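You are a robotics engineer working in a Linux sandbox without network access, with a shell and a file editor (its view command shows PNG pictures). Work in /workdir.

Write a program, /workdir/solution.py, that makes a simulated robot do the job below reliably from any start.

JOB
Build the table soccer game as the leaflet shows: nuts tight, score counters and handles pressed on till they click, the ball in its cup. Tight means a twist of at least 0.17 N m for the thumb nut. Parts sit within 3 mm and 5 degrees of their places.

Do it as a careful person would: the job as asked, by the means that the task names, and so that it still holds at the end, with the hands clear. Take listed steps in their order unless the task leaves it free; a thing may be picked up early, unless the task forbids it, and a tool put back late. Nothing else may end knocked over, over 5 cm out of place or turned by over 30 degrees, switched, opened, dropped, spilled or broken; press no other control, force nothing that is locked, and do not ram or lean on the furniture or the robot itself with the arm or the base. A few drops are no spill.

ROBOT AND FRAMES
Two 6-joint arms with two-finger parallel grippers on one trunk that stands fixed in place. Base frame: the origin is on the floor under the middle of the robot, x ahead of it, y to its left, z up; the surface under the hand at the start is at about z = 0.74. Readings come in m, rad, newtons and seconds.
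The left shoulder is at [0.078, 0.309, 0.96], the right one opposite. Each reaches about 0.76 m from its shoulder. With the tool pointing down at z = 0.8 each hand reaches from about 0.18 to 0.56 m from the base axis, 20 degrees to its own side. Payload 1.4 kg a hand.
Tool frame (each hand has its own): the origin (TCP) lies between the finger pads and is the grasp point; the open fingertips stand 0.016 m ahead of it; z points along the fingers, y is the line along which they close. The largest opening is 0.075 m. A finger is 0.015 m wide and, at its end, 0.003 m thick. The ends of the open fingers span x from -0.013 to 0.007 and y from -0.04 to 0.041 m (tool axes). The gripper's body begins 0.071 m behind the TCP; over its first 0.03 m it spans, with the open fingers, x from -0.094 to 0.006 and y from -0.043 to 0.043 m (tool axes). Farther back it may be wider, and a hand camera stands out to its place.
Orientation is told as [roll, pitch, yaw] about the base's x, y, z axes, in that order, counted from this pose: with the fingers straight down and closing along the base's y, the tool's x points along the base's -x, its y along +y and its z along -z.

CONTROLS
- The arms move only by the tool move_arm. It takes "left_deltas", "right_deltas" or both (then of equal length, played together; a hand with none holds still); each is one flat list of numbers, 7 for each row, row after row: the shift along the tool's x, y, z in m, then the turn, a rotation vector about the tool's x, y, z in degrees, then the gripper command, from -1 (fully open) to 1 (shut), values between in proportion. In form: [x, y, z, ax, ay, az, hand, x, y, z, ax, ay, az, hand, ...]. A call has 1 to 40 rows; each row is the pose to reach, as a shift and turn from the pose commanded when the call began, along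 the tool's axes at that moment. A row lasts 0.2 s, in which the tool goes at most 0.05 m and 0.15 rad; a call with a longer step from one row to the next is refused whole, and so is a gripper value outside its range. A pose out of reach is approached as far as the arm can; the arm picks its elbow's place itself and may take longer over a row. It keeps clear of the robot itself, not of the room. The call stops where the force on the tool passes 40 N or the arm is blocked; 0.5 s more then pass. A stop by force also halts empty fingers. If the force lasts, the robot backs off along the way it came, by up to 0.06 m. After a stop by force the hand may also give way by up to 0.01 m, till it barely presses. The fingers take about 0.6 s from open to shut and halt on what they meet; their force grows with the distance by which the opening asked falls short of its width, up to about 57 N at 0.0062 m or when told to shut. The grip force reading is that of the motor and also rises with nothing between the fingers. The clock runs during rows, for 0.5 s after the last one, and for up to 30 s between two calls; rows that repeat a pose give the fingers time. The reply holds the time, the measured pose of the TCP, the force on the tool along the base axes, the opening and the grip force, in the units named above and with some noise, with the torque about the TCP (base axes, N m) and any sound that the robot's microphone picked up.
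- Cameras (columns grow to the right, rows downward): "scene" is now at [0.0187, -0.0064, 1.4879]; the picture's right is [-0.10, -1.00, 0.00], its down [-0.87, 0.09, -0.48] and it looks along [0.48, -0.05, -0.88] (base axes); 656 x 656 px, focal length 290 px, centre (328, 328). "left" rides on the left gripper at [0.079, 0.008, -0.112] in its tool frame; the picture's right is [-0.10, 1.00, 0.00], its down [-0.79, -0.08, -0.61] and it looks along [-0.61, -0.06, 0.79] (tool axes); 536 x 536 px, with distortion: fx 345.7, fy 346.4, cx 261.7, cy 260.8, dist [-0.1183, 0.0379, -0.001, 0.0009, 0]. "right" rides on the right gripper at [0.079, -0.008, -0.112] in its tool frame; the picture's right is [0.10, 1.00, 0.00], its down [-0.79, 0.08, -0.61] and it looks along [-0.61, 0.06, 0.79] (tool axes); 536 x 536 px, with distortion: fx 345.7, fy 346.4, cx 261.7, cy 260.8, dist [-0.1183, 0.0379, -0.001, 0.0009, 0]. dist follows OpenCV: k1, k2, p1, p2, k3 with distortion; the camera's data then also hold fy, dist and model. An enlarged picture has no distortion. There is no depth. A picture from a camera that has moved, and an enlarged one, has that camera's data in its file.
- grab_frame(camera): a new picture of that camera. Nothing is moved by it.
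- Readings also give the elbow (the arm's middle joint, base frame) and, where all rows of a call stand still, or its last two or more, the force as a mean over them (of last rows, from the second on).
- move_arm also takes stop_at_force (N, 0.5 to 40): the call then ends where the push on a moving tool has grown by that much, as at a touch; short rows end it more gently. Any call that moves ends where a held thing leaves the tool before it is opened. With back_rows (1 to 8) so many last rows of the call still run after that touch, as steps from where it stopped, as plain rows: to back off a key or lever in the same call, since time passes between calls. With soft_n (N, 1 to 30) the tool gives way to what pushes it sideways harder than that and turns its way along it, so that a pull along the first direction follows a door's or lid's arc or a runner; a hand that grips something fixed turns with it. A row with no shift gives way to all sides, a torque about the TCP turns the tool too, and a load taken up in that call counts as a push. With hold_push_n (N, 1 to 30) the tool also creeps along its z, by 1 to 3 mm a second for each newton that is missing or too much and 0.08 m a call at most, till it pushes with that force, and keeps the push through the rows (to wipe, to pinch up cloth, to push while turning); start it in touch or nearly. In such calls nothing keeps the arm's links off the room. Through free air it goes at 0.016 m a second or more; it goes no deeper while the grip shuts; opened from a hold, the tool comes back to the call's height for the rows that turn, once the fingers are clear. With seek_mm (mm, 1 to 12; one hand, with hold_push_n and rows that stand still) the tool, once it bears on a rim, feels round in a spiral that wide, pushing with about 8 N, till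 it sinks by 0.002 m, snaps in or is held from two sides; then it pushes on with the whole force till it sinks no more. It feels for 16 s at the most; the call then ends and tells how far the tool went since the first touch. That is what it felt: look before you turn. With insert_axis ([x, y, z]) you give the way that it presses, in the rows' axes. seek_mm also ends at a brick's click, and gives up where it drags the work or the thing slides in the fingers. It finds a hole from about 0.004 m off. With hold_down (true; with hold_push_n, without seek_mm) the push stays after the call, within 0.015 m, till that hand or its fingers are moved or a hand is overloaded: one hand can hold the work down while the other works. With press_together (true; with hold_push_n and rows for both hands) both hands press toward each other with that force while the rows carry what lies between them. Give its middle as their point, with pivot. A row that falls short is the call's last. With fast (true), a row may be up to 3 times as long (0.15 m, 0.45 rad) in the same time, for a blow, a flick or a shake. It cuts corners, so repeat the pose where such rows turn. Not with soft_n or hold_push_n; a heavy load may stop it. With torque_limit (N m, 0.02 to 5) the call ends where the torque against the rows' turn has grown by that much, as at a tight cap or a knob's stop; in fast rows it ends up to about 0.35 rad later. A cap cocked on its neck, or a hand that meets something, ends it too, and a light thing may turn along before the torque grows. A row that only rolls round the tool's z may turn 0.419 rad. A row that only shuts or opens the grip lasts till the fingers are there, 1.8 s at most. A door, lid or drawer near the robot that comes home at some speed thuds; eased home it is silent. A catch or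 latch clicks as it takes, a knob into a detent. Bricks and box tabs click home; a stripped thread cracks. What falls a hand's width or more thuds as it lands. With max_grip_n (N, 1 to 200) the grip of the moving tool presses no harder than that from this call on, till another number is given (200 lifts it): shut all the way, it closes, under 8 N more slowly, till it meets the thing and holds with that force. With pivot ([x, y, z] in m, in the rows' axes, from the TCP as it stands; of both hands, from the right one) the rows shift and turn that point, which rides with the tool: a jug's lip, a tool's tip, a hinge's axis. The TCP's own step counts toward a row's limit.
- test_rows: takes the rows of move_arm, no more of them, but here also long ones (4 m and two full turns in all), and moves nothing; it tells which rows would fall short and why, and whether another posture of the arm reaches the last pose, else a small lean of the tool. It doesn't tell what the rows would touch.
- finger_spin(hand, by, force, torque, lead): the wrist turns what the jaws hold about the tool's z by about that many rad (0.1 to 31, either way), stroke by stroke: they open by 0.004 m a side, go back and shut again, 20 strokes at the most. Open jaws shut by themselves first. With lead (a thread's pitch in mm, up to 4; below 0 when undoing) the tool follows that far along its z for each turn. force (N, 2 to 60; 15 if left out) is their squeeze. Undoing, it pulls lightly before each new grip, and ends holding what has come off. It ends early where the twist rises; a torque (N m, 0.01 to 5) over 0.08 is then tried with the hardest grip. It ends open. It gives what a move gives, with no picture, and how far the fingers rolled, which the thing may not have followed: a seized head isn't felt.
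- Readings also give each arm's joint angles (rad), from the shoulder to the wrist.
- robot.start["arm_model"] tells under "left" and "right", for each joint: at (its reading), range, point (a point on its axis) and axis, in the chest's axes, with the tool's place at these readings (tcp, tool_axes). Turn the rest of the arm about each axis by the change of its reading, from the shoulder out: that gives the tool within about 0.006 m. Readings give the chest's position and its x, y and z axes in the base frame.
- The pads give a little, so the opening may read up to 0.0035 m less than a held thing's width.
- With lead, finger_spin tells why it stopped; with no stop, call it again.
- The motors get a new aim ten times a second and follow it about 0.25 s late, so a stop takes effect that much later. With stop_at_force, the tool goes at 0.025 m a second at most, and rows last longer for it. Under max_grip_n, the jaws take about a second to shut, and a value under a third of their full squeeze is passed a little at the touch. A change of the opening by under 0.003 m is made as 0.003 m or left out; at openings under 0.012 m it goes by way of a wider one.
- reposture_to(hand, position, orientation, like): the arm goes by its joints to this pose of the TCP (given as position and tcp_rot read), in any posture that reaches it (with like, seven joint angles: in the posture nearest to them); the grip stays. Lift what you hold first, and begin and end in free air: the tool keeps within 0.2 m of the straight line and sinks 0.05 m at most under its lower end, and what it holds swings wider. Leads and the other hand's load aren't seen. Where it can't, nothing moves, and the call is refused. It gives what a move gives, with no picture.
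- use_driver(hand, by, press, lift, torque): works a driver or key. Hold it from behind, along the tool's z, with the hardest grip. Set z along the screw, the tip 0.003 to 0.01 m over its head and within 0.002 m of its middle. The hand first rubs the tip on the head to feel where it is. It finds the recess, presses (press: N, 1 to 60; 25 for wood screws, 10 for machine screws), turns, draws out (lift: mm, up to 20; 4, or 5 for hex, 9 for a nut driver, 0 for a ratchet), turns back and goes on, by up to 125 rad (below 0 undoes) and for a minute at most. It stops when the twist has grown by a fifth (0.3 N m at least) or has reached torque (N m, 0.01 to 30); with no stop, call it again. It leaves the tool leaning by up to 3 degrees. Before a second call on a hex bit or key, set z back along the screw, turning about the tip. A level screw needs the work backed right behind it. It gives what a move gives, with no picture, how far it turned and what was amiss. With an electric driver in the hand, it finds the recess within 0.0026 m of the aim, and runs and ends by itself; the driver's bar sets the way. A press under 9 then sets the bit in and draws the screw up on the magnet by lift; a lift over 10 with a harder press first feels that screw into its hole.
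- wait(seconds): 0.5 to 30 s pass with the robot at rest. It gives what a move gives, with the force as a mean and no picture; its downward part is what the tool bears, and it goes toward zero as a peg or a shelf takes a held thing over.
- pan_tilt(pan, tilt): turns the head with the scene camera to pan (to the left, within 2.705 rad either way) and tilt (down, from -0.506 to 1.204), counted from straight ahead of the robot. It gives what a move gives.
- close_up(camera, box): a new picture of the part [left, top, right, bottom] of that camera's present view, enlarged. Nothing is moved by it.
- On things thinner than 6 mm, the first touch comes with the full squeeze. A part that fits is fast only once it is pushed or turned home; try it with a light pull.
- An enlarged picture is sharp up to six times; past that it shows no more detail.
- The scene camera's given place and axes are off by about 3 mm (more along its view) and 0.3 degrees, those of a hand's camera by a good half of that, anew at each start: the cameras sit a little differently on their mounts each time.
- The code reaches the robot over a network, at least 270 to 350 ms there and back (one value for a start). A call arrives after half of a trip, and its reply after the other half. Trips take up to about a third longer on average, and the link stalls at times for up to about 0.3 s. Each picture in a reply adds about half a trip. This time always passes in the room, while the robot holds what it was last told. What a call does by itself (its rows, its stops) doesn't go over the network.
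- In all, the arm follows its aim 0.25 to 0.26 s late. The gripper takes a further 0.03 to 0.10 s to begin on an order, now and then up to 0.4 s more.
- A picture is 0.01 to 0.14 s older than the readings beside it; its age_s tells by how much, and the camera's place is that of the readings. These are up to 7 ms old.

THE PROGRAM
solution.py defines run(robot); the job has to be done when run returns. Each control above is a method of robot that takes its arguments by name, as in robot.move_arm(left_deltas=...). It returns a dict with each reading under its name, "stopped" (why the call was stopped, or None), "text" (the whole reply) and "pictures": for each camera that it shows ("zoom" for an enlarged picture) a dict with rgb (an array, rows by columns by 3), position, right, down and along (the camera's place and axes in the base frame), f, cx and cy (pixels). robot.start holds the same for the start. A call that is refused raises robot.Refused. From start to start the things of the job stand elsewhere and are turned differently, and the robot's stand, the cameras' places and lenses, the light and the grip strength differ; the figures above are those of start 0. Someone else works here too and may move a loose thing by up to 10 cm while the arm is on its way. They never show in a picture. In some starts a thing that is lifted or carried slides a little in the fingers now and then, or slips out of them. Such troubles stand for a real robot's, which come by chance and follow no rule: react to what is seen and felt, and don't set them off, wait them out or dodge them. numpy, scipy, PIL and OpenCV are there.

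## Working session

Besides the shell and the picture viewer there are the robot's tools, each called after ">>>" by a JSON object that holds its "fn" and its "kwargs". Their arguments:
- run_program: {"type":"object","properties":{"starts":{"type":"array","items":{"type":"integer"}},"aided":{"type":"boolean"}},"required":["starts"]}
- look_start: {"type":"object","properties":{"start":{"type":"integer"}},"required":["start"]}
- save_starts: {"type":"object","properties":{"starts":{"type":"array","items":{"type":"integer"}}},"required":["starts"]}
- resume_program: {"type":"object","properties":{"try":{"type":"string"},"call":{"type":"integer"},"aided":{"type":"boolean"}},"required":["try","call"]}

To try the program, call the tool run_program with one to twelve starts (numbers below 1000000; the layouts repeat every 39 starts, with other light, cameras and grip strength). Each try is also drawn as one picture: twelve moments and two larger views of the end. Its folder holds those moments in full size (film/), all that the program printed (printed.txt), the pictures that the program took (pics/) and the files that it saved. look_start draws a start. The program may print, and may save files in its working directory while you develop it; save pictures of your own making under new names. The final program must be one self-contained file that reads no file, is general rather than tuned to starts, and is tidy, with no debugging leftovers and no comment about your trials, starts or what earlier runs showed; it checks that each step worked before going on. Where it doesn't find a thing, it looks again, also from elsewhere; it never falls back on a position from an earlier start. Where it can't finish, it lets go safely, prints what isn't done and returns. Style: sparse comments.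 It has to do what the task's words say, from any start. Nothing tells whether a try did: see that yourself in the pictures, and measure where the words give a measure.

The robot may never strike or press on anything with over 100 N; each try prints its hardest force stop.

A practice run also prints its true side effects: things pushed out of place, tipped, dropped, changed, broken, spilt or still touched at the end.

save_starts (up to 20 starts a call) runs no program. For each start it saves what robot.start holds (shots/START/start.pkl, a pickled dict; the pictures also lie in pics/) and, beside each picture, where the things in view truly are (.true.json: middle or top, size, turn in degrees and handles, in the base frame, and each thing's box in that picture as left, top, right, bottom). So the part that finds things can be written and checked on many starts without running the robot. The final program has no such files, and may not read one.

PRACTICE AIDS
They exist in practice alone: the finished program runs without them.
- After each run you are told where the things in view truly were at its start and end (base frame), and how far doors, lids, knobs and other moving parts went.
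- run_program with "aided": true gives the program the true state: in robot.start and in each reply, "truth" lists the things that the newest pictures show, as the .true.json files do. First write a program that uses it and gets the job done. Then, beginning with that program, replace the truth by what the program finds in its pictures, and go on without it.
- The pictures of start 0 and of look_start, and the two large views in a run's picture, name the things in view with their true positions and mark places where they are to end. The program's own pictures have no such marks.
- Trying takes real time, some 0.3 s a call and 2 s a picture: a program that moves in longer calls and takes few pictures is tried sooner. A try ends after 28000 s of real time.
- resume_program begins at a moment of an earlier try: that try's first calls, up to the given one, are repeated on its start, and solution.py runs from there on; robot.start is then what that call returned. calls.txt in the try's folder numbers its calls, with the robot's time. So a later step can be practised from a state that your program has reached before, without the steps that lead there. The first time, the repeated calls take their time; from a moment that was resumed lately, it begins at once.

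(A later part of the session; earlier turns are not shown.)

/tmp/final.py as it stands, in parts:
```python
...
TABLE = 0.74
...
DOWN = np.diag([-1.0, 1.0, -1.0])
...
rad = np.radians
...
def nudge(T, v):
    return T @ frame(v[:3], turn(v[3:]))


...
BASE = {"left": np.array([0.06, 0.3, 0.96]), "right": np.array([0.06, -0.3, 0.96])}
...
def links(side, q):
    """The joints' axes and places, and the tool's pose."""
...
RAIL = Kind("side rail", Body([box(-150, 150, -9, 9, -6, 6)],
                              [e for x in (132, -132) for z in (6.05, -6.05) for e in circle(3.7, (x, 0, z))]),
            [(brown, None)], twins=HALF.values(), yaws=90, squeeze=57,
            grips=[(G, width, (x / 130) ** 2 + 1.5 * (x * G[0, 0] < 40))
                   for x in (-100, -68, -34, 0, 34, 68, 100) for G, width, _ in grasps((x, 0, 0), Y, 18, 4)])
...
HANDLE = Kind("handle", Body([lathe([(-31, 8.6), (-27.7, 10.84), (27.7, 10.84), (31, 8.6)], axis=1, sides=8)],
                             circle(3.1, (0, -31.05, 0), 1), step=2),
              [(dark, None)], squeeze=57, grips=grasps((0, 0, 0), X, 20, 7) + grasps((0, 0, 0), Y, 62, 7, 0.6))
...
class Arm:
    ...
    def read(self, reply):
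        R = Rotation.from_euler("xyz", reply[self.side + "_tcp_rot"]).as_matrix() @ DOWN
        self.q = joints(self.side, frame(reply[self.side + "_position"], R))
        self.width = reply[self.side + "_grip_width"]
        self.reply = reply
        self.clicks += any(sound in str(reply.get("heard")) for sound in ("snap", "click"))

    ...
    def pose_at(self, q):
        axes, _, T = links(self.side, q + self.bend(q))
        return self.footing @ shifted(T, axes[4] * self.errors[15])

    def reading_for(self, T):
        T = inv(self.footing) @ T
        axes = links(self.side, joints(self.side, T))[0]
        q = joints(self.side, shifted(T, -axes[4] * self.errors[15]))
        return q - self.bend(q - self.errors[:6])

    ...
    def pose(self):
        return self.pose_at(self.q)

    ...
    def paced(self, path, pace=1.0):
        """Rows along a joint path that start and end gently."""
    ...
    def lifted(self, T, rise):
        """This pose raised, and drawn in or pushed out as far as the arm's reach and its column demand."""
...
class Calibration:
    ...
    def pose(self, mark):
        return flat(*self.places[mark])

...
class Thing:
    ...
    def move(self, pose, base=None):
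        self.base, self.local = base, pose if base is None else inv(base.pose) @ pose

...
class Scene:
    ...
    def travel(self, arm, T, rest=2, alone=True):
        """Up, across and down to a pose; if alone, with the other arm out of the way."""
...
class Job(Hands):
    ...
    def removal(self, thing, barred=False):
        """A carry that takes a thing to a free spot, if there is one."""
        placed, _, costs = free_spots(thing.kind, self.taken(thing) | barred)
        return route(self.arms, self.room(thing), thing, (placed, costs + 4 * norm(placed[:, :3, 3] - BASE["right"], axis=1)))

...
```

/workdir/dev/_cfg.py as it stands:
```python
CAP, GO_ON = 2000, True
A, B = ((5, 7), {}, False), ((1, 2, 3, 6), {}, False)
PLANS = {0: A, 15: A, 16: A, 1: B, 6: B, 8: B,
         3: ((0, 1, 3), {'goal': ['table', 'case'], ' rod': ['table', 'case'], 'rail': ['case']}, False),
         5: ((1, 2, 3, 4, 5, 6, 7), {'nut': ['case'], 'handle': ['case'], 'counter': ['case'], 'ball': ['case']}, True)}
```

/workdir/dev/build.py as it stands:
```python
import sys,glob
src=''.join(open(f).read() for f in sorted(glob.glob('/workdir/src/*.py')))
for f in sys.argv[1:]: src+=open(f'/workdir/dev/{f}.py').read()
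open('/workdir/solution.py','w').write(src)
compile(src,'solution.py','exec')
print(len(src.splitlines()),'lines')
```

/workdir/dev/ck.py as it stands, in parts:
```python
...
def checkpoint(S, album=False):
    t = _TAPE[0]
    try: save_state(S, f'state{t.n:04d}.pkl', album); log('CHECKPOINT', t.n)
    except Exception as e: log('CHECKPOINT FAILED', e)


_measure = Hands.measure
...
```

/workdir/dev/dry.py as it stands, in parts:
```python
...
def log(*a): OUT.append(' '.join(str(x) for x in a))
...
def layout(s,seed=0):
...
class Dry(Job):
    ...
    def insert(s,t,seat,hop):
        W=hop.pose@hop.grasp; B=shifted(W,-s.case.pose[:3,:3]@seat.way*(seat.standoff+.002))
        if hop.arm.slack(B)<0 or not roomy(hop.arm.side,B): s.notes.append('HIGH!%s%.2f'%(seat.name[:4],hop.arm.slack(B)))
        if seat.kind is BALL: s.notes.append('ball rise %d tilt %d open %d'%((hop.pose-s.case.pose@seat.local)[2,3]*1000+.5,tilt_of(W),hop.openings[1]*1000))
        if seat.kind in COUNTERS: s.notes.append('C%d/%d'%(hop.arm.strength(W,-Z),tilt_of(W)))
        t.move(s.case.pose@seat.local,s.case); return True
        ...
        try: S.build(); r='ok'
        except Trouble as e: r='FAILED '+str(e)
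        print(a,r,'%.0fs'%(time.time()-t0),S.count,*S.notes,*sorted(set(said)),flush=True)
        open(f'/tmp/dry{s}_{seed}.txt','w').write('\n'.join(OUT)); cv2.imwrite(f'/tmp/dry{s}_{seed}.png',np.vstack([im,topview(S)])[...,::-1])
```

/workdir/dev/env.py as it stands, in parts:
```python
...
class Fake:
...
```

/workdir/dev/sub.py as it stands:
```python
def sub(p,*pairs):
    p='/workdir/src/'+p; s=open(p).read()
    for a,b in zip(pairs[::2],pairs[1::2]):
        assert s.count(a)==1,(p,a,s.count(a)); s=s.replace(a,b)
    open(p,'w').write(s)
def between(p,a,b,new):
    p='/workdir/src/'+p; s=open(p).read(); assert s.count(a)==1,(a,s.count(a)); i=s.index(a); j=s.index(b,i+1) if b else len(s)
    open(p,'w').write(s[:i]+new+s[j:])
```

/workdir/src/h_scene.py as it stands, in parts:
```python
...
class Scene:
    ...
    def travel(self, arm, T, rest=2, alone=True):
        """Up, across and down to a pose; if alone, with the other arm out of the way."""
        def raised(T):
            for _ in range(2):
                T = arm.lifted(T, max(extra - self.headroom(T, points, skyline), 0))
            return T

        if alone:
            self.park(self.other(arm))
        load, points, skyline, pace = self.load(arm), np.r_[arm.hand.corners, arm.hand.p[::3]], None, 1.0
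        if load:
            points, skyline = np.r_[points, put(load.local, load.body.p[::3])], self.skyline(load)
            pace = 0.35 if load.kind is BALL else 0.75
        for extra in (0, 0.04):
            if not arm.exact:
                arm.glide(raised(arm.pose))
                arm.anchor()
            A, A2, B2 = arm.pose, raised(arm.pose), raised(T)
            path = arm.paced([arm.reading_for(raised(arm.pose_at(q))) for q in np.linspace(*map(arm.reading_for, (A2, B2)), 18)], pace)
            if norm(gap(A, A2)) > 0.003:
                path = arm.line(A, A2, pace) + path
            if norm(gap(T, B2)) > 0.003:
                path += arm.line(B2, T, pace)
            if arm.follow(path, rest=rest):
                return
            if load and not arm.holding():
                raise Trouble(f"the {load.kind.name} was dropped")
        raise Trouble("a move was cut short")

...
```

```bash
cd /workdir/dev; python3 - <<'E'
s=open('x8.py').read()
s=s.replace('''            except Trouble as e:
                log('GAVE UP', e); print('GAVE UP', e)
''','''            except Exception as e:
                log('GAVE UP', e, '' if isinstance(e, Trouble) else traceback.format_exc()); print('GAVE UP', repr(e)); checkpoint(S)
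''')
open('x8.py','w').write(s)
open('_cfg.py','w').write('CAP, GO_ON = 5000, True\nPLANS = {}\n')
E
cd ..; python3 dev/build.py rec ck _cfg x8; cat > /tmp/t2.py <<'E'
import sys; sys.path.insert(0,'/workdir/dev')
from dry import *
import env
S=layout(2)
class R:
    Refused=Fake.Refused
    def move_arm(s,**k):
        r=dict(S.left.reply,text='',stopped=None)
        for side in BASE:
            if side+'_deltas' in k:
                rows=np.array(k[side+'_deltas']).reshape(-1,7); arm=getattr(S,side); T=links(side,arm.aim)[2]
                P=[nudge(T,np.r_[a[:3],rad(a[3:6])]) for a in rows]; s.log+=P
                r[side+'_position']=P[-1][:3,3]; r[side+'_tcp_rot']=Rotation.from_matrix(P[-1][:3,:3]@DOWN).as_euler('xyz')
        return r
r=R(); r.log=[]
for a in S.arms: a.robot=r; a.exact=True
t=[t for t in S.things if t.kind is HANDLE][0]
for t in [t for t in S.things if t.kind in (HANDLE,RAIL)]:
    hop=S.removal(t)
    if not hop: continue
    S.travel(hop.arm,t.pose@hop.grasp); t.move(t.pose,hop.arm); r.log=[]; t0=time.time()
    S.travel(hop.arm,hop.pose@hop.grasp); t.move(hop.pose)
    print(t.kind.name,round(time.time()-t0,2),len(r.log),[int((P[2,3]-TABLE)*1000) for P in r.log])
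E
OMP_NUM_THREADS=1 python3 /tmp/t2.py
```

```text
2534 lines
side rail 0.07 28 [41, 67, 95, 111, 116, 107, 104, 101, 98, 95, 92, 90, 87, 85, 82, 80, 78, 77, 75, 74, 73, 72, 57, 35, 20, 15, 15, 15]
side rail 0.07 16 [26, 45, 66, 78, 82, 81, 81, 81, 81, 81, 57, 32, 15, 10, 10, 10]
handle 0.08 41 [35, 51, 56, 56, 61, 71, 88, 105, 123, 122, 121, 121, 120, 120, 119, 119, 118, 118, 118, 117, 117, 116, 98, 87, 73, 63, 70, 64, 47, 54, 56, 42, 36, 43, 43, 43, 25, 12, 8, 8, 8]
handle 0.07 20 [28, 47, 59, 63, 65, 70, 75, 81, 86, 92, 97, 101, 102, 77, 55, 30, 15, 11, 11, 11]
handle 0.07 16 [25, 40, 50, 54, 51, 50, 50, 49, 48, 47, 47, 30, 18, 14, 14, 14]
handle 0.08 31 [31, 53, 77, 101, 115, 119, 119, 123, 122, 121, 121, 120, 120, 119, 119, 119, 94, 76, 61, 64, 59, 56, 56, 53, 38, 36, 26, 13, 9, 9, 9]
```

```bash
cd /workdir/dev; python3 - <<'E'
from sub import *
sub('h_scene.py','''            path = arm.paced([arm.reading_for(raised(arm.pose_at(q))) for q in np.linspace(*map(arm.reading_for, (A2, B2)), 18)], pace)
''','''            poses = np.array([raised(arm.pose_at(q)) for q in np.linspace(*map(arm.reading_for, (A2, B2)), 18)])
            heights = poses[:, 2, 3]
            dips = np.minimum(np.maximum.accumulate(heights), np.maximum.accumulate(heights[::-1])[::-1]) - heights
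            path = arm.paced([arm.reading_for(arm.lifted(*lift)) for lift in zip(poses, dips)], pace)
''')
E
cd ..; OMP_NUM_THREADS=1 python3 /tmp/t2.py;  python3 dev/build.py rec ck _cfg x8
```

```text
side rail 0.08 28 [41, 67, 95, 111, 116, 107, 104, 101, 98, 95, 92, 90, 87, 85, 82, 80, 78, 77, 75, 74, 73, 72, 57, 35, 20, 15, 15, 15]
side rail 0.07 16 [26, 45, 66, 78, 82, 81, 81, 81, 81, 81, 57, 32, 15, 10, 10, 10]
handle 0.09 41 [35, 51, 56, 56, 61, 71, 88, 105, 123, 122, 121, 121, 120, 120, 119, 119, 118, 118, 118, 117, 117, 116, 98, 87, 73, 63, 70, 65, 50, 56, 56, 42, 36, 43, 43, 43, 25, 12, 8, 8, 8]
handle 0.08 20 [28, 47, 59, 63, 65, 70, 75, 81, 86, 92, 97, 101, 102, 77, 55, 30, 15, 11, 11, 11]
handle 0.08 16 [25, 40, 50, 54, 51, 50, 50, 49, 48, 47, 47, 30, 18, 14, 14, 14]
handle 0.1 31 [31, 53, 77, 101, 115, 119, 119, 123, 122, 121, 121, 120, 120, 119, 119, 119, 94, 76, 61, 64, 59, 56, 56, 53, 38, 36, 26, 13, 9, 9, 9]
2537 lines
```

>>> {"fn": "run_program", "kwargs": {"starts": [2,4,7,9,10,11,12,13,14,17]}}

```text
start 2: the program ran to its end; ended at 3443 s after 1616 calls; force stops 0; side effects: kicker ball ring was pushed out of place; picture: runs/042_start2/film.png
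truly, at the start (base frame, m): soccer game case middle [0.467, -0.179, 0.781], turned -90.0 degrees; red defense rod middle [0.396, 0.439, 0.776], turned -93.0 degrees; blue attack rod middle [0.413, 0.351, 0.776], turned -97.0 degrees; red attack rod middle [0.387, 0.483, 0.776], turned -97.0 degrees; blue defense rod middle [0.405, 0.395, 0.776], turned -93.0 degrees; goal middle [0.264, -0.328, 0.76], turned -115.0 degrees; side rail middle [0.424, 0.279, 0.746], turned -89.0 degrees; goal middle [0.371, -0.344, 0.76], turned -129.0 degrees; side rail middle [0.444, -0.411, 0.746], turned -89.0 degrees; small ball middle [0.392, -0.478, 0.751], turned 94.0 degrees; rod handle middle [0.257, 0.063, 0.75], turned 153.0 degrees; thumb nut middle [0.314, 0.239, 0.746], turned -169.0 degrees; rod handle middle [0.333, 0.059, 0.75], turned 3.0 degrees; thumb nut middle [0.48, -0.023, 0.746], turned -174.0 degrees; rod handle middle [0.398, 0.073, 0.75], turned 176.0 degrees; thumb nut middle [0.427, 0.177, 0.746], turned -99.0 degrees
truly, at the end (base frame, m): soccer game case middle [0.469, -0.039, 0.781], turned -78.0 degrees; red defense rod middle [0.368, -0.044, 0.785], turned 12.0 degrees; blue attack rod middle [0.439, -0.06, 0.785], turned 12.0 degrees; red attack rod middle [0.5, -0.016, 0.785], turned 12.0 degrees; blue defense rod middle [0.57, -0.031, 0.785], turned 12.0 degrees; goal middle [0.62, -0.007, 0.774], turned -78.0 degrees; side rail middle [0.489, -0.125, 0.804], turned -78.0 degrees; goal middle [0.318, -0.07, 0.774], turned 102.0 degrees; side rail middle [0.451, 0.048, 0.804], turned -78.0 degrees; small ball middle [0.323, -0.139, 0.788], turned 91.0 degrees; rod handle middle [0.34, 0.092, 0.794], turned -168.0 degrees; thumb nut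 middle [0.581, 0.075, 0.816], turned -68.0 degrees; rod handle middle [0.6, -0.167, 0.794], turned 12.0 degrees; thumb nut middle [0.617, -0.099, 0.816], turned -67.0 degrees; rod handle middle [0.471, 0.12, 0.794], turned 13.0 degrees; thumb nut middle [0.359, -0.153, 0.816], turned 110.0 degrees
not done: []

start 4: the program ran to its end; ended at 3022 s after 1348 calls; force stops 0; side effects: none; picture: runs/042_start4/film.png
truly, at the start (base frame, m): soccer game case middle [0.428, -0.153, 0.781], turned -87.0 degrees; red defense rod middle [0.375, 0.437, 0.776], turned -95.0 degrees; blue attack rod middle [0.391, 0.348, 0.776], turned -99.0 degrees; red attack rod middle [0.368, 0.481, 0.776], turned -99.0 degrees; blue defense rod middle [0.383, 0.392, 0.776], turned -95.0 degrees; goal middle [0.6, -0.361, 0.76], turned 101.0 degrees; side rail middle [0.38, 0.276, 0.746], turned -94.0 degrees; goal middle [0.323, -0.348, 0.76], turned 72.0 degrees; side rail middle [0.402, -0.437, 0.746], turned -92.0 degrees; small ball middle [0.396, -0.316, 0.751], turned 168.0 degrees; rod handle middle [0.281, 0.093, 0.75], turned -157.0 degrees; thumb nut middle [0.443, 0.174, 0.746], turned -167.0 degrees; rod handle middle [0.354, 0.085, 0.75], turned 10.0 degrees; thumb nut middle [0.336, -0.001, 0.746], turned 105.0 degrees; rod handle middle [0.51, 0.118, 0.75], turned 169.0 degrees; thumb nut middle [0.645, -0.115, 0.746], turned 108.0 degrees
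truly, at the end (base frame, m): soccer game case middle [0.353, -0.213, 0.781], turned -66.0 degrees; red defense rod middle [0.257, -0.24, 0.785], turned 114.0 degrees; blue attack rod middle [0.329, -0.239, 0.785], turned 113.0 degrees; red attack rod middle [0.379, -0.184, 0.785], turned 114.0 degrees; blue defense rod middle [0.451, -0.184, 0.785], turned 24.0 degrees; goal middle [0.507, -0.338, 0.755], turned 103.0 degrees; side rail middle [0.318, -0.131, 0.804], turned 114.0 degrees; goal middle [0.213, -0.275, 0.774], turned 114.0 degrees; side rail middle [0.389, -0.294, 0.804], turned -66.0 degrees; small ball middle [0.446, -0.391, 0.751], turned -12.0 degrees; rod handle middle [0.281, 0.093, 0.75], turned -157.0 degrees; thumb nut middle [0.511, -0.24, 0.816], turned 89.0 degrees; rod handle middle [0.392, 0.147, 0.75], turned -1.0 degrees; thumb nut middle [0.438, -0.078, 0.816], turned 74.0 degrees; rod handle middle [0.51, 0.118, 0.75], turned 169.0 degrees; thumb nut middle [0.645, -0.115, 0.746], turned 108.0 degrees
e cleared
thumb nut: the way for the case could not be cleared
thumb nut: the way for the case could not be cleared
thumb nut: the way for the case could not be cleared
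thumb nut: the way for the case could not be cleared
thumb nut: the way for the case could not be cleared
thumb nut: the way for the case could not be cleared
thumb nut: the way for the case could not be cleared
thumb nut: the way for the case could not be cleared
GAVE UP Trouble('the thumb nut could not be fitted')
red score counter: the way for the case could not be cleared
red score counter: the way for the case could not be cleared
red score counter: the way for the case could not be cleared
red score counter: the way for the case could not be cleared
red score counter: the way for the case could not be cleared
red score counter: the way for the case could not be cleared
red score counter: the way for the case could not be cleared
red score counter: the way for the case could not be cleared
red score counter: the way for the case could not be cleared
GAVE UP Trouble('the red score counter could not be fitted')
handle of the blue attack rod: the way for the case could not be cleared
handle of the blue attack rod: the way for the case could not be cleared
handle of the blue attack rod: the way for the case could not be cleared
handle of the blue attack rod: the way for the case could not be cleared
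handle of the blue attack rod: the way for the case could not be cleared
handle of the blue attack rod: the way for the case could not be cleared
handle of the blue attack rod: the way for the case could not be cleared
handle of the blue attack rod: the way for the case could not be cleared
handle of the blue attack rod: the way for the case could not be cleared
GAVE UP Trouble('the handle of the blue attack rod could not be fitted')
ball: the way for the case could not be cleared
ball: the way for the case could not be cleared
ball: the way for the case could not be cleared
ball: the way for the case could not be cleared
ball: the way for the case could not be cleared
ball: the way for the case could not be cleared
ball: the way for the case could not be cleared
ball: the way for the case could not be cleared
ball: the way for the case could not be cleared
GAVE UP Trouble('the ball could not be fitted')
not done: ['goal', 'thumb nut', 'red score counter', 'handle of the red defense rod', 'handle of the red attack rod', 'handle of the blue attack rod', 'handle of the blue defense rod', 'ball']

start 7: the program ran to its end; ended at 3570 s after 1756 calls; force stops 0; side effects: none; picture: runs/042_start7/film.png
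truly, at the start (base frame, m): soccer game case middle [0.459, -0.145, 0.781], turned -90.0 degrees; red defense rod middle [0.472, 0.425, 0.776], turned -80.0 degrees; blue attack rod middle [0.462, 0.335, 0.776], turned -90.0 degrees; red attack rod middle [0.477, 0.469, 0.776], turned -90.0 degrees; blue defense rod middle [0.467, 0.38, 0.776], turned -80.0 degrees; goal middle [0.253, -0.307, 0.76], turned 158.0 degrees; side rail middle [0.452, 0.253, 0.746], turned -89.0 degrees; goal middle [0.372, -0.302, 0.76], turned 111.0 degrees; side rail middle [0.433, -0.394, 0.746], turned -81.0 degrees; small ball middle [0.547, -0.324, 0.751], turned 35.0 degrees; rod handle middle [0.275, 0.052, 0.75], turned 179.0 degrees; thumb nut middle [0.464, 0.054, 0.746], turned -15.0 degrees; rod handle middle [0.341, 0.022, 0.75], turned -8.0 degrees; thumb nut middle [0.265, 0.265, 0.746], turned -89.0 degrees; rod handle middle [0.415, 0.109, 0.75], turned -165.0 degrees; thumb nut middle [0.234, -0.146, 0.746], turned -71.0 degrees
truly, at the end (base frame, m): soccer game case middle [0.461, -0.042, 0.781], turned -79.0 degrees; red defense rod middle [0.361, -0.048, 0.785], turned -169.0 degrees; blue attack rod middle [0.43, -0.062, 0.785], turned 11.0 degrees; red attack rod middle [0.492, -0.022, 0.785], turned 11.0 degrees; blue defense rod middle [0.562, -0.034, 0.785], turned 11.0 degrees; goal middle [0.613, -0.012, 0.774], turned -79.0 degrees; side rail middle [0.48, -0.129, 0.804], turned 101.0 degrees; goal middle [0.31, -0.071, 0.774], turned 101.0 degrees; side rail middle [0.445, 0.046, 0.804], turned -79.0 degrees; small ball middle [0.314, -0.141, 0.788], turned -52.0 degrees; rod handle middle [0.59, -0.171, 0.794], turned 11.0 degrees; thumb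 nut middle [0.35, -0.155, 0.816], turned -60.0 degrees; rod handle middle [0.457, -0.198, 0.794], turned 11.0 degrees; thumb nut middle [0.315, 0.02, 0.816], turned 11.0 degrees; rod handle middle [0.464, 0.115, 0.794], turned 12.0 degrees; thumb nut middle [0.609, -0.104, 0.816], turned 17.0 degrees
not done: []

start 9: the program ran to its end; ended at 3718 s after 1702 calls; force stops 0; side effects: none; picture: runs/042_start9/film.png
truly, at the start (base frame, m): soccer game case middle [0.472, -0.129, 0.781], turned -89.0 degrees; red defense rod middle [0.432, 0.439, 0.776], turned -89.0 degrees; blue attack rod middle [0.415, 0.351, 0.776], turned -98.0 degrees; red attack rod middle [0.44, 0.483, 0.776], turned -98.0 degrees; blue defense rod middle [0.424, 0.395, 0.776], turned -89.0 degrees; goal middle [0.381, -0.337, 0.76], turned -31.0 degrees; side rail middle [0.408, 0.255, 0.746], turned -91.0 degrees; goal middle [0.596, -0.315, 0.76], turned -140.0 degrees; side rail middle [0.445, -0.47, 0.746], turned -77.0 degrees; small ball middle [0.247, -0.19, 0.751], turned 150.0 degrees; rod handle middle [0.258, 0.018, 0.75], turned 148.0 degrees; thumb nut middle [0.279, 0.164, 0.746], turned 78.0 degrees; rod handle middle [0.355, 0.098, 0.75], turned -12.0 degrees; thumb nut middle [0.265, -0.061, 0.746], turned 94.0 degrees; rod handle middle [0.415, 0.116, 0.75], turned 168.0 degrees; thumb nut middle [0.579, 0.176, 0.746], turned -109.0 degrees
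truly, at the end (base frame, m): soccer game case middle [0.463, -0.026, 0.781], turned -78.0 degrees; red defense rod middle [0.364, -0.03, 0.785], turned -168.0 degrees; blue attack rod middle [0.433, -0.044, 0.785], turned 12.0 degrees; red attack rod middle [0.494, -0.004, 0.785], turned 12.0 degrees; blue defense rod middle [0.565, -0.016, 0.785], turned 6.0 degrees; goal middle [0.313, -0.057, 0.774], turned 102.0 degrees; side rail middle [0.446, 0.062, 0.804], turned -78.0 degrees; goal middle [0.615, 0.006, 0.774], turned -78.0 degrees; side rail middle [0.483, -0.112, 0.804], turned -78.0 degrees; small ball middle [0.318, -0.127, 0.788], turned -119.0 degrees; rod handle middle [0.595, -0.152, 0.794], turned -109.0 degrees; thumb nut middle [0.612, -0.085, 0.816], turned -2.0 degrees; rod handle middle [0.465, 0.132, 0.794], turned 12.0 degrees; thumb nut middle [0.575, 0.089, 0.816], turned -87.0 degrees; rod handle middle [0.335, 0.107, 0.794], turned -169.0 degrees; thumb nut middle [0.354, -0.14, 0.816], turned -177.0 degrees
not done: []

start 10: the program ran to its end; ended at 5003 s after 2270 calls; force stops 1, the hardest at 40 N; side effects: kicker handle3 on the floor; picture: runs/042_start10/film.png
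truly, at the start (base frame, m): soccer game case middle [0.504, -0.216, 0.781], turned -90.0 degrees; red defense rod middle [0.501, 0.38, 0.776], turned -84.0 degrees; blue attack rod middle [0.503, 0.29, 0.776], turned -92.0 degrees; red attack rod middle [0.5, 0.425, 0.776], turned -92.0 degrees; blue defense rod middle [0.502, 0.335, 0.776], turned -84.0 degrees; goal middle [0.423, -0.366, 0.76], turned -166.0 degrees; side rail middle [0.532, 0.228, 0.746], turned 92.0 degrees; goal middle [0.509, -0.07, 0.76], turned -15.0 degrees; side rail middle [0.579, -0.488, 0.746], turned 111.0 degrees; small ball middle [0.372, -0.427, 0.751], turned 142.0 degrees; rod handle middle [0.434, 0.109, 0.75], turned 171.0 degrees; thumb nut middle [0.327, 0.125, 0.746], turned 70.0 degrees; rod handle middle [0.334, 0.037, 0.75], turned 24.0 degrees; thumb nut middle [0.527, 0.177, 0.746], turned 170.0 degrees; rod handle middle [0.414, 0.028, 0.75], turned -174.0 degrees; thumb nut middle [0.722, 0.046, 0.746], turned -111.0 degrees
truly, at the end (base frame, m): soccer game case middle [0.377, -0.064, 0.779], turned -89.0 degrees; red defense rod middle [0.276, -0.061, 0.781], turned 2.0 degrees; blue attack rod middle [0.343, -0.07, 0.782], turned 178.0 degrees; red attack rod middle [0.41, -0.046, 0.784], turned 2.0 degrees; blue defense rod middle [0.476, -0.068, 0.785], turned 1.0 degrees; side rail middle [0.376, 0.026, 0.802], turned 91.0 degrees; goal middle [0.531, -0.06, 0.775], turned -89.0 degrees; side rail middle [0.38, -0.153, 0.802], turned 92.0 degrees; small ball middle [0.372, -0.427, 0.751], turned 142.0 degrees; rod handle middle [0.407, 0.093, 0.792], turned -179.0 degrees; thumb nut middle [0.511, -0.15, 0.817], turned 5.0 degrees; rod handle middle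 [0.346, -0.209, 0.791], turned -180.0 degrees; thumb nut middle [0.243, 0.022, 0.812], turned -46.0 degrees; rod handle middle [0.274, 0.08, 0.789], turned 170.0 degrees; thumb nut middle [0.507, 0.028, 0.817], turned 87.0 degrees; rod handle middle [0.066, 0.353, 0.011], turned 121.0 degrees
handle of the red attack rod: it did not click
handle of the red defense rod: it did not go in
handle of the red defense rod: it did not go in
handle of the red defense rod: it did not go in
handle of the red defense rod: it cannot be brought to its place
handle of the red defense rod: it cannot be pressed
handle of the red defense rod: a handle was not found
k
    views.append(self.visit(arm, T))
                 ~~~~~~~~~~^^^^^^^^
  File "solution.py", line 1284, in visit
    self.travel(arm, T)
    ~~~~~~~~~~~^^^^^^^^
  File "solution.py", line 2497, in _dropping
    if _TAPE[0].t > CAP: raise Cap()
                         ^^^^^^^^^^^
<run_path>.Cap

start 11: the program ran to its end; ended at 3235 s after 1533 calls; force stops 0; side effects: none; picture: runs/042_start11/film.png
truly, at the start (base frame, m): soccer game case middle [0.459, -0.145, 0.781], turned -90.0 degrees; red defense rod middle [0.44, 0.455, 0.776], turned -77.0 degrees; blue attack rod middle [0.435, 0.365, 0.776], turned -87.0 degrees; red attack rod middle [0.442, 0.5, 0.776], turned -87.0 degrees; blue defense rod middle [0.437, 0.41, 0.776], turned -77.0 degrees; goal middle [0.4, -0.47, 0.76], turned 106.0 degrees; side rail middle [0.409, 0.283, 0.746], turned -84.0 degrees; goal middle [0.366, -0.291, 0.76], turned 30.0 degrees; side rail middle [0.466, -0.378, 0.746], turned -92.0 degrees; small ball middle [0.541, -0.469, 0.751], turned -32.0 degrees; rod handle middle [0.251, -0.019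, 0.75], turned 165.0 degrees; thumb nut middle [0.25, -0.167, 0.746], turned 58.0 degrees; rod handle middle [0.284, 0.094, 0.75], turned 15.0 degrees; thumb nut middle [0.521, 0.041, 0.746], turned -78.0 degrees; rod handle middle [0.35, 0.069, 0.75], turned -158.0 degrees; thumb nut middle [0.311, 0.206, 0.746], turned 154.0 degrees
truly, at the end (base frame, m): soccer game case middle [0.457, -0.036, 0.781], turned -78.0 degrees; red defense rod middle [0.357, -0.042, 0.785], turned -169.0 degrees; blue attack rod middle [0.427, -0.056, 0.785], turned 12.0 degrees; red attack rod middle [0.488, -0.016, 0.785], turned 12.0 degrees; blue defense rod middle [0.559, -0.028, 0.785], turned 12.0 degrees; goal middle [0.307, -0.067, 0.774], turned 102.0 degrees; side rail middle [0.44, 0.052, 0.804], turned -78.0 degrees; goal middle [0.609, -0.004, 0.774], turned -78.0 degrees; side rail middle [0.477, -0.123, 0.804], turned -78.0 degrees; small ball middle [0.312, -0.136, 0.788], turned 136.0 degrees; rod handle middle [0.456, -0.193, 0.794], turned -168.0 degrees; thumb nut middle [0.347, -0.15, 0.816], turned -107.0 degrees; rod handle middle [0.328, 0.094, 0.794], turned 12.0 degrees; thumb nut middle [0.311, 0.024, 0.816], turned -139.0 degrees; rod handle middle [0.588, -0.164, 0.794], turned 12.0 degrees; thumb nut middle [0.569, 0.078, 0.816], turned -67.0 degrees
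not done: []

start 12: the program ran to its end; ended at 5025 s after 2362 calls; force stops 0; side effects: none; picture: runs/042_start12/film.png
truly, at the start (base frame, m): soccer game case middle [0.488, -0.104, 0.781], turned -90.0 degrees; red defense rod middle [0.454, 0.497, 0.776], turned -72.0 degrees; blue attack rod middle [0.447, 0.407, 0.776], turned -82.0 degrees; red attack rod middle [0.458, 0.542, 0.776], turned -82.0 degrees; blue defense rod middle [0.451, 0.452, 0.776], turned -72.0 degrees; goal middle [0.521, -0.416, 0.76], turned 19.0 degrees; side rail middle [0.557, 0.336, 0.746], turned -96.0 degrees; goal middle [0.401, -0.263, 0.76], turned -111.0 degrees; side rail middle [0.565, -0.335, 0.746], turned -88.0 degrees; small ball middle [0.303, -0.343, 0.751], turned -18.0 degrees; rod handle middle [0.304, 0.067, 0.75], turned -169.0 degrees; thumb nut middle [0.606, 0.238, 0.746], turned 19.0 degrees; rod handle middle [0.407, 0.183, 0.75], turned 3.0 degrees; thumb nut middle [0.324, 0.218, 0.746], turned -177.0 degrees; rod handle middle [0.403, 0.08, 0.75], turned 168.0 degrees; thumb nut middle [0.483, 0.089, 0.746], turned -110.0 degrees
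truly, at the end (base frame, m): soccer game case middle [0.455, -0.045, 0.781], turned -88.0 degrees; red defense rod middle [0.355, -0.036, 0.785], turned 170.0 degrees; blue attack rod middle [0.425, -0.05, 0.785], turned -177.0 degrees; red attack rod middle [0.489, -0.029, 0.785], turned 3.0 degrees; blue defense rod middle [0.556, -0.045, 0.785], turned 93.0 degrees; goal middle [0.301, -0.051, 0.774], turned 92.0 degrees; side rail middle [0.453, 0.043, 0.804], turned -87.0 degrees; goal middle [0.609, -0.038, 0.774], turned -87.0 degrees; side rail middle [0.46, -0.134, 0.804], turned -88.0 degrees; small ball middle [0.426, -0.4, 0.751], turned 57.0 degrees; rod handle middle [0.429, -0.189, 0.794], turned -177.0 degrees; thumb nut middle [0.32, 0.038, 0.816], turned -24.0 degrees; rod handle middle [0.348, 0.103, 0.794], turned 3.0 degrees; thumb nut middle [0.584, 0.049, 0.816], turned 136.0 degrees; rod handle middle [0.302, -0.371, 0.751], turned -180.0 degrees; thumb nut middle [0.592, -0.128, 0.816], turned 159.0 degrees
side rail: the side rail was dropped
handle of the red defense rod: it did not go in
handle of the red defense rod: it did not go in
handle of the red defense rod: it did not go in
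handle of the red defense rod: it did not go in
handle of the red defense rod: it did not go in
handle of the red defense rod: it did not go in
handle of the red defense rod: it did not go in
handle of the red defense rod: it did not go in
k
    views.append(self.visit(arm, T))
                 ~~~~~~~~~~^^^^^^^^
  File "solution.py", line 1284, in visit
    self.travel(arm, T)
    ~~~~~~~~~~~^^^^^^^^
  File "solution.py", line 2497, in _dropping
    if _TAPE[0].t > CAP: raise Cap()
                         ^^^^^^^^^^^
<run_path>.Cap

start 13: the program ran to its end; ended at 5012 s after 2528 calls; force stops 0; side effects: none; picture: runs/042_start13/film.png
truly, at the start (base frame, m): soccer game case middle [0.524, -0.162, 0.781], turned -91.0 degrees; red defense rod middle [0.494, 0.432, 0.776], turned -87.0 degrees; blue attack rod middle [0.486, 0.342, 0.776], turned -96.0 degrees; red attack rod middle [0.498, 0.477, 0.776], turned -96.0 degrees; blue defense rod middle [0.49, 0.387, 0.776], turned -87.0 degrees; goal middle [0.291, -0.067, 0.76], turned 79.0 degrees; side rail middle [0.74, 0.271, 0.746], turned -88.0 degrees; goal middle [0.433, -0.339, 0.76], turned 30.0 degrees; side rail middle [0.548, -0.399, 0.746], turned 91.0 degrees; small ball middle [0.322, -0.356, 0.751], turned -92.0 degrees; rod handle middle [0.311, 0.109, 0.75], turned 148.0 degrees; thumb nut middle [0.378, 0.129, 0.746], turned -60.0 degrees; rod handle middle [0.314, 0.025, 0.75], turned 24.0 degrees; thumb nut middle [0.425, -0.019, 0.746], turned 122.0 degrees; rod handle middle [0.447, 0.094, 0.75], turned 180.0 degrees; thumb nut middle [0.691, -0.02, 0.746], turned -105.0 degrees
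truly, at the end (base frame, m): soccer game case middle [0.391, -0.016, 0.781], turned -90.0 degrees; red defense rod middle [0.292, -0.003, 0.785], turned 92.0 degrees; blue attack rod middle [0.358, -0.03, 0.785], turned -90.0 degrees; red attack rod middle [0.427, -0.002, 0.785], turned 90.0 degrees; blue defense rod middle [0.493, -0.021, 0.785], turned 180.0 degrees; goal middle [0.238, -0.016, 0.774], turned 89.0 degrees; side rail middle [0.392, -0.105, 0.804], turned 90.0 degrees; side rail middle [0.393, 0.072, 0.804], turned 90.0 degrees; small ball middle [0.322, -0.356, 0.751], turned -92.0 degrees; rod handle middle [0.356, -0.169, 0.794], turned 180.0 degrees; thumb nut middle [0.26, -0.105, 0.816], turned 21.0 degrees; rod handle middle [0.497, -0.227, 0.75], turned -105.0 degrees; thumb nut middle [0.524, -0.106, 0.816], turned 113.0 degrees; rod handle middle [0.292, 0.137, 0.794], turned 0.0 degrees; thumb nut middle [0.525, 0.072, 0.816], turned -132.0 degrees; rod handle middle [0.427, 0.137, 0.794], turned 0.0 degrees
thumb nut: it does not get tight
handle of the blue attack rod: it did not go in
handle of the blue attack rod: it did not go in
handle of the blue attack rod: it did not go in
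handle of the blue attack rod: it did not go in
handle of the blue defense rod: it did not go in
handle of the blue defense rod: it did not go in
handle of the blue defense rod: it did not go in
handle of the blue defense rod: it did not go in
k
    views.append(self.visit(arm, T))
                 ~~~~~~~~~~^^^^^^^^
  File "solution.py", line 1284, in visit
    self.travel(arm, T)
    ~~~~~~~~~~~^^^^^^^^
  File "solution.py", line 2497, in _dropping
    if _TAPE[0].t > CAP: raise Cap()
                         ^^^^^^^^^^^
<run_path>.Cap

start 14: the program ran to its end; ended at 3617 s after 1678 calls; force stops 0; side effects: none; picture: runs/042_start14/film.png
truly, at the start (base frame, m): soccer game case middle [0.483, -0.131, 0.781], turned -90.0 degrees; red defense rod middle [0.475, 0.414, 0.776], turned -134.0 degrees; blue attack rod middle [0.498, 0.327, 0.776], turned -135.0 degrees; red attack rod middle [0.463, 0.457, 0.776], turned -135.0 degrees; blue defense rod middle [0.487, 0.371, 0.776], turned -134.0 degrees; goal middle [0.301, -0.282, 0.76], turned 104.0 degrees; side rail middle [0.401, 0.253, 0.746], turned -90.0 degrees; goal middle [0.414, -0.473, 0.76], turned 22.0 degrees; side rail middle [0.43, -0.391, 0.746], turned -87.0 degrees; small ball middle [0.279, -0.183, 0.751], turned -89.0 degrees; rod handle middle [0.285, 0.012, 0.75], turned -168.0 degrees; thumb nut middle [0.274, 0.137, 0.746], turned -29.0 degrees; rod handle middle [0.341, 0.043, 0.75], turned 12.0 degrees; thumb nut middle [0.548, 0.022, 0.746], turned 178.0 degrees; rod handle middle [0.401, 0.118, 0.75], turned 168.0 degrees; thumb nut middle [0.608, 0.117, 0.746], turned -54.0 degrees
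truly, at the end (base frame, m): soccer game case middle [0.468, -0.024, 0.781], turned -77.0 degrees; red defense rod middle [0.366, -0.029, 0.785], turned 13.0 degrees; blue attack rod middle [0.439, -0.046, 0.785], turned 13.0 degrees; red attack rod middle [0.499, -0.003, 0.785], turned 13.0 degrees; blue defense rod middle [0.568, -0.013, 0.785], turned 13.0 degrees; goal middle [0.318, -0.058, 0.774], turned 103.0 degrees; side rail middle [0.49, -0.111, 0.804], turned 103.0 degrees; goal middle [0.619, 0.011, 0.774], turned -77.0 degrees; side rail middle [0.449, 0.063, 0.804], turned -77.0 degrees; small ball middle [0.325, -0.127, 0.788], turned 1.0 degrees; rod handle middle [0.336, 0.107, 0.794], turned -167.0 degrees; thumb nut middle [0.578, 0.093, 0.816], turned 117.0 degrees; rod handle middle [0.467, 0.133, 0.794], turned 13.0 degrees; thumb nut middle [0.361, -0.14, 0.816], turned 48.0 degrees; rod handle middle [0.601, -0.148, 0.794], turned -167.0 degrees; thumb nut middle [0.321, 0.033, 0.816], turned -140.0 degrees
blue attack rod: it did not go in
side rail: the side rail was dropped
not done: []

start 17: the program ran to its end; ended at 3757 s after 1849 calls; force stops 0; side effects: none; picture: runs/042_start17/film.png
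truly, at the start (base frame, m): soccer game case middle [0.434, -0.197, 0.781], turned -91.0 degrees; red defense rod middle [0.5, 0.37, 0.776], turned -83.0 degrees; blue attack rod middle [0.507, 0.281, 0.776], turned -90.0 degrees; red attack rod middle [0.496, 0.415, 0.776], turned -90.0 degrees; blue defense rod middle [0.503, 0.325, 0.776], turned -83.0 degrees; goal middle [0.365, -0.35, 0.76], turned 127.0 degrees; side rail middle [0.429, 0.219, 0.746], turned -91.0 degrees; goal middle [0.296, -0.054, 0.76], turned 21.0 degrees; side rail middle [0.392, -0.427, 0.746], turned 90.0 degrees; small ball middle [0.241, -0.356, 0.751], turned -138.0 degrees; rod handle middle [0.263, 0.023, 0.75], turned 170.0 degrees; thumb nut middle [0.619, 0.162, 0.746], turned -78.0 degrees; rod handle middle [0.332, 0.037, 0.75], turned 22.0 degrees; thumb nut middle [0.34, 0.176, 0.746], turned 39.0 degrees; rod handle middle [0.389, 0.039, 0.75], turned -159.0 degrees; thumb nut middle [0.435, -0.031, 0.746], turned -25.0 degrees
truly, at the end (base frame, m): soccer game case middle [0.46, -0.051, 0.781], turned -80.0 degrees; red defense rod middle [0.359, -0.051, 0.785], turned 11.0 degrees; blue attack rod middle [0.43, -0.068, 0.785], turned 10.0 degrees; red attack rod middle [0.491, -0.029, 0.785], turned 10.0 degrees; blue defense rod middle [0.561, -0.045, 0.785], turned 10.0 degrees; goal middle [0.308, -0.076, 0.774], turned 100.0 degrees; side rail middle [0.477, -0.137, 0.804], turned -80.0 degrees; goal middle [0.612, -0.023, 0.774], turned -80.0 degrees; side rail middle [0.446, 0.037, 0.804], turned 100.0 degrees; small ball middle [0.311, -0.146, 0.788], turned -16.0 degrees; rod handle middle [0.467, 0.108, 0.794], turned 10.0 degrees; thumb nut middle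 [0.316, 0.015, 0.816], turned -163.0 degrees; rod handle middle [0.454, -0.205, 0.794], turned -170.0 degrees; thumb nut middle [0.576, 0.06, 0.816], turned 119.0 degrees; rod handle middle [0.585, -0.182, 0.794], turned -170.0 degrees; thumb nut middle [0.606, -0.116, 0.816], turned 113.0 degrees
thumb nut: the case is not where it was
ball: it did not go in
not done: []
```

```bash
cd /workdir; cp -r src /tmp/src_042; for s in 2 4 7 9 10 11 12 13 14 17; do echo "== $s: $(grep -a 'DONE' runs/042_start$s/log.txt | sed 's/^\[[0-9]* \([0-9]*\)s\] DONE \(....\).*/\2\1/' | tr '\n' ' ')"; grep -a "TROUBLE\|STOPPED\|REFUSED\|out of reach\|GAVE\|thud" runs/042_start$s/log.txt | grep -v "could not be cleared" | cut -c1-140 | head -24; done
```

```text
== 2: goal208 goal355 red 413 red 467 blue574 blue699 side746 side872 thum1104 thum1343 thum1638 thum1986 red 2104 blue2251 hand2641 hand2806 hand3037 hand3194 ball3426 
[746 1611s] STOPPED move_arm stopped in row 15 (right hand): the held thing left the tool; the commanded pose is now the measured one
[755 1623s] STOPPED move_arm stopped in row 8 (right hand): the held thing left the tool; the commanded pose is now the measured one
[926 1971s] STOPPED move_arm stopped in row 16 (right hand): the held thing left the tool; the commanded pose is now the measured one
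== 4: goal237 red 961 red 1030 blue1140 blue1258 side1308 side1470 thum1693 thum1980 thum2381 blue2599 
[184 414s] TROUBLE it cannot be brought to its place
[210 470s] TROUBLE it cannot be brought to its place
[236 522s] TROUBLE it cannot be brought to its place
[263 577s] TROUBLE it cannot be brought to its place
[295 640s] TROUBLE it cannot be brought to its place
[320 692s] TROUBLE it cannot be brought to its place
[344 739s] TROUBLE it cannot be brought to its place
[370 793s] TROUBLE it cannot be brought to its place
[415 903s] TROUBLE it cannot be brought to its place
[415 903s] GAVE UP the goal could not be fitted 
[909 1964s] STOPPED move_arm stopped in row 9 (right hand): the held thing left the tool; the commanded pose is now the measured one
[1128 2340s] STOPPED move_arm stopped in row 11 (right hand): the held thing left the tool; the commanded pose is now the measured one
[1137 2352s] STOPPED move_arm stopped in row 10 (right hand): the held thing left the tool; the commanded pose is now the measured one
[1146 2365s] STOPPED move_arm stopped in row 9 (right hand): the held thing left the tool; the commanded pose is now the measured one
[1178 2466s] GAVE UP the thumb nut could not be fitted 
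[1253 2690s] GAVE UP the red score counter could not be fitted 
[1321 2903s] GAVE UP the handle of the blue attack rod could not be fitted 
[1339 2999s] GAVE UP the ball could not be fitted 
== 7: goal208 goal411 red 466 red 519 blue628 blue737 side784 side877 thum1288 thum1505 thum1769 thum2172 red 2292 blue2496 hand2665 hand2948 hand3111 hand3391 ball3554 
[881 1728s] STOPPED move_arm stopped in row 12 (right hand): the held thing left the tool; the commanded pose is now the measured one
[890 1740s] STOPPED move_arm stopped in row 11 (right hand): the held thing left the tool; the commanded pose is now the measured one
[899 1753s] STOPPED move_arm stopped in row 9 (right hand): the held thing left the tool; the commanded pose is now the measured one
[1524 3056s] STOPPED move_arm stopped in row 3 (right hand): the arm was blocked; the commanded pose is now the measured one
== 9: goal252 goal422 red 482 red 542 blue656 blue785 side831 side891 thum1129 thum1370 thum1653 thum2085 red 2211 blue2633 hand2867 hand3036 hand3202 hand3523 ball3701 
[621 1355s] STOPPED move_arm stopped in row 18 (right hand): the held thing left the tool; the commanded pose is now the measured one
[751 1637s] STOPPED move_arm stopped in row 24 (right hand): the held thing left the tool; the commanded pose is now the measured one
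[951 2070s] STOPPED move_arm stopped in row 20 (left hand): the held thing left the tool; the commanded pose is now the measured one
== 10: goal202 goal387 red 438 red 492 blue603 blue721 side777 side828 thum1053 thum1280 thum1594 thum1981 blue2097 red 2782 hand2954 hand3427 
[712 1566s] STOPPED move_arm stopped in row 14 (right hand): the held thing left the tool; the commanded pose is now the measured one
[721 1578s] STOPPED move_arm stopped in row 11 (right hand): the held thing left the tool; the commanded pose is now the measured one
[891 1949s] STOPPED move_arm stopped in row 9 (right hand): the held thing left the tool; the commanded pose is now the measured one
[1011 2244s] heard thud
[1066 2368s] STOPPED move_arm stopped in row 3 (right hand): the force on the tool passed its limit at 40 N (the readings are from after the
[1105 2459s] STOPPED move_arm stopped in row 4 (right hand): the arm was blocked (hand on something outside); the commanded pose is now the 
[1131 2518s] STOPPED move_arm stopped in row 8 (right hand): the arm was blocked (hand on something outside); the commanded pose is now the 
[1131 2518s] ['right hand out of reach, approached as far as the arm can: row 7 (row 7: joint 4 at its end (1 is at the shoulder); short by 
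[1158 2572s] STOPPED move_arm stopped in row 4 (right hand): the arm was blocked (hand on something outside); the commanded pose is now the 
[1181 2622s] STOPPED move_arm stopped in row 4 (right hand): the arm was blocked (hand on something outside); the commanded pose is now the 
[1412 3147s] TROUBLE it did not click
[1637 3623s] TROUBLE it did not go in
[1714 3784s] TROUBLE it did not go in
[1788 3940s] TROUBLE it did not go in
[1908 4212s] ['right hand out of reach, approached as far as the arm can: row 1 (row 1: joint 4 at its end (1 is at the shoulder); short by 
[1912 4219s] TROUBLE it cannot be brought to its place
[1934 4268s] STOPPED move_arm stopped in row 3 (right hand): the arm was blocked; the commanded pose is now the measured one
[1958 4318s] STOPPED move_arm stopped in row 3 (right hand): the arm was blocked; the commanded pose is now the measured one
[1982 4369s] STOPPED move_arm stopped in row 4 (right hand): the arm was blocked; the commanded pose is now the measured one
[2006 4419s] STOPPED move_arm stopped in row 4 (right hand): the arm was blocked; the commanded pose is now the measured one
[2030 4469s] STOPPED move_arm stopped in row 4 (right hand): the arm was blocked; the commanded pose is now the measured one
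[2116 4653s] TROUBLE it cannot be pressed
[2128 4690s] heard thud
[2169 4791s] TROUBLE a handle was not found
== 11: goal219 goal375 red 428 red 474 blue584 blue697 side741 side796 thum1009 thum1240 thum1535 thum1858 red 1970 blue2237 hand2412 hand2567 hand2744 hand3041 ball3219 
== 12: goal206 goal398 red 457 red 507 blue615 blue727 side816 side865 thum1120 thum1405 thum1662 thum2043 blue2193 red 2308 hand4899 
[340 750s] STOPPED move_arm stopped in row 6 (right hand): the held thing left the tool; the commanded pose is now the measured one
[342 752s] TROUBLE the side rail was dropped
[964 2016s] STOPPED move_arm stopped in row 23 (left hand): the held thing left the tool; the commanded pose is now the measured one
[973 2028s] STOPPED move_arm stopped in row 10 (left hand): the held thing left the tool; the commanded pose is now the measured one
[1252 2629s] TROUBLE it did not go in
[1326 2784s] TROUBLE it did not go in
[1397 2931s] TROUBLE it did not go in
[1490 3124s] TROUBLE it did not go in
[1564 3279s] TROUBLE it did not go in
[1739 3659s] TROUBLE it did not go in
[1915 4054s] TROUBLE it did not go in
[2090 4440s] TROUBLE it did not go in
== 13: goal197 goal322 red 377 red 431 blue540 blue650 side697 side895 thum1116 thum1437 thum2109 thum2522 blue2675 red 2996 hand3932 hand4153 hand4343 
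[638 1384s] STOPPED move_arm stopped in row 21 (right hand): the held thing left the tool; the commanded pose is now the measured one
[663 1422s] STOPPED move_arm stopped in row 9 (right hand): the held thing left the tool; the commanded pose is now the measured one
[959 1874s] STOPPED move_arm stopped in row 8 (left hand): the held thing left the tool; the commanded pose is now the measured one
[968 1887s] STOPPED move_arm stopped in row 10 (left hand): the held thing left the tool; the commanded pose is now the measured one
[977 1900s] STOPPED move_arm stopped in row 10 (left hand): the held thing left the tool; the commanded pose is now the measured one
[986 1913s] STOPPED move_arm stopped in row 10 (left hand): the held thing left the tool; the commanded pose is now the measured one
[995 1926s] STOPPED move_arm stopped in row 10 (left hand): the held thing left the tool; the commanded pose is now the measured one
[1004 1939s] STOPPED move_arm stopped in row 10 (left hand): the held thing left the tool; the commanded pose is now the measured one
[1013 1952s] STOPPED move_arm stopped in row 10 (left hand): the held thing left the tool; the commanded pose is now the measured one
[1022 1965s] STOPPED move_arm stopped in row 10 (left hand): the held thing left the tool; the commanded pose is now the measured one
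[1039 1990s] STOPPED move_arm stopped in row 7 (left hand): the held thing left the tool; the commanded pose is now the measured one
[1056 2014s] STOPPED move_arm stopped in row 7 (left hand): the held thing left the tool; the commanded pose is now the measured one
[1073 2039s] STOPPED move_arm stopped in row 9 (left hand): the held thing left the tool; the commanded pose is now the measured one
[1078 2043s] TROUBLE it does not get tight
[1637 3132s] TROUBLE it did not go in
[1706 3270s] TROUBLE it did not go in
[1790 3459s] TROUBLE it did not go in
[1917 3740s] TROUBLE it did not go in
[2268 4472s] TROUBLE it did not go in
[2340 4617s] TROUBLE it did not go in
[2427 4804s] TROUBLE it did not go in
[2520 4996s] TROUBLE it did not go in
== 14: goal196 goal364 red 428 red 481 blue589 blue834 side960 side1060 thum1280 thum1528 thum1780 thum2101 blue2226 red 2342 hand2749 hand2918 hand3140 hand3430 ball3601 
[291 643s] TROUBLE it did not go in
[383 857s] STOPPED move_arm stopped in row 5 (right hand): the held thing left the tool; the commanded pose is now the measured one
[385 859s] TROUBLE the side rail was dropped
[825 1752s] STOPPED move_arm stopped in row 19 (right hand): the held thing left the tool; the commanded pose is now the measured one
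[834 1765s] STOPPED move_arm stopped in row 10 (right hand): the held thing left the tool; the commanded pose is now the measured one
== 17: goal198 goal307 red 362 red 414 blue519 blue625 side670 side751 thum978 thum1293 thum1661 thum1916 blue2082 red 2552 hand2725 hand2895 hand3192 hand3396 ball3741 
[581 1224s] STOPPED move_arm stopped in row 9 (right hand): the held thing left the tool; the commanded pose is now the measured one
[614 1278s] STOPPED move_arm stopped in row 7 (right hand): the held thing left the tool; the commanded pose is now the measured one
[745 1527s] STOPPED move_arm stopped in row 13 (right hand): the held thing left the tool; the commanded pose is now the measured one
[754 1538s] STOPPED move_arm stopped in row 7 (right hand): the held thing left the tool; the commanded pose is now the measured one
[763 1550s] STOPPED move_arm stopped in row 9 (right hand): the held thing left the tool; the commanded pose is now the measured one
[772 1561s] STOPPED move_arm stopped in row 9 (right hand): the held thing left the tool; the commanded pose is now the measured one
[781 1573s] STOPPED move_arm stopped in row 9 (right hand): the held thing left the tool; the commanded pose is now the measured one
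[790 1584s] STOPPED move_arm stopped in row 6 (right hand): the held thing left the tool; the commanded pose is now the measured one
[799 1595s] STOPPED move_arm stopped in row 7 (right hand): the held thing left the tool; the commanded pose is now the measured one
[812 1610s] TROUBLE the case is not where it was
[1790 3640s] TROUBLE it did not go in
```

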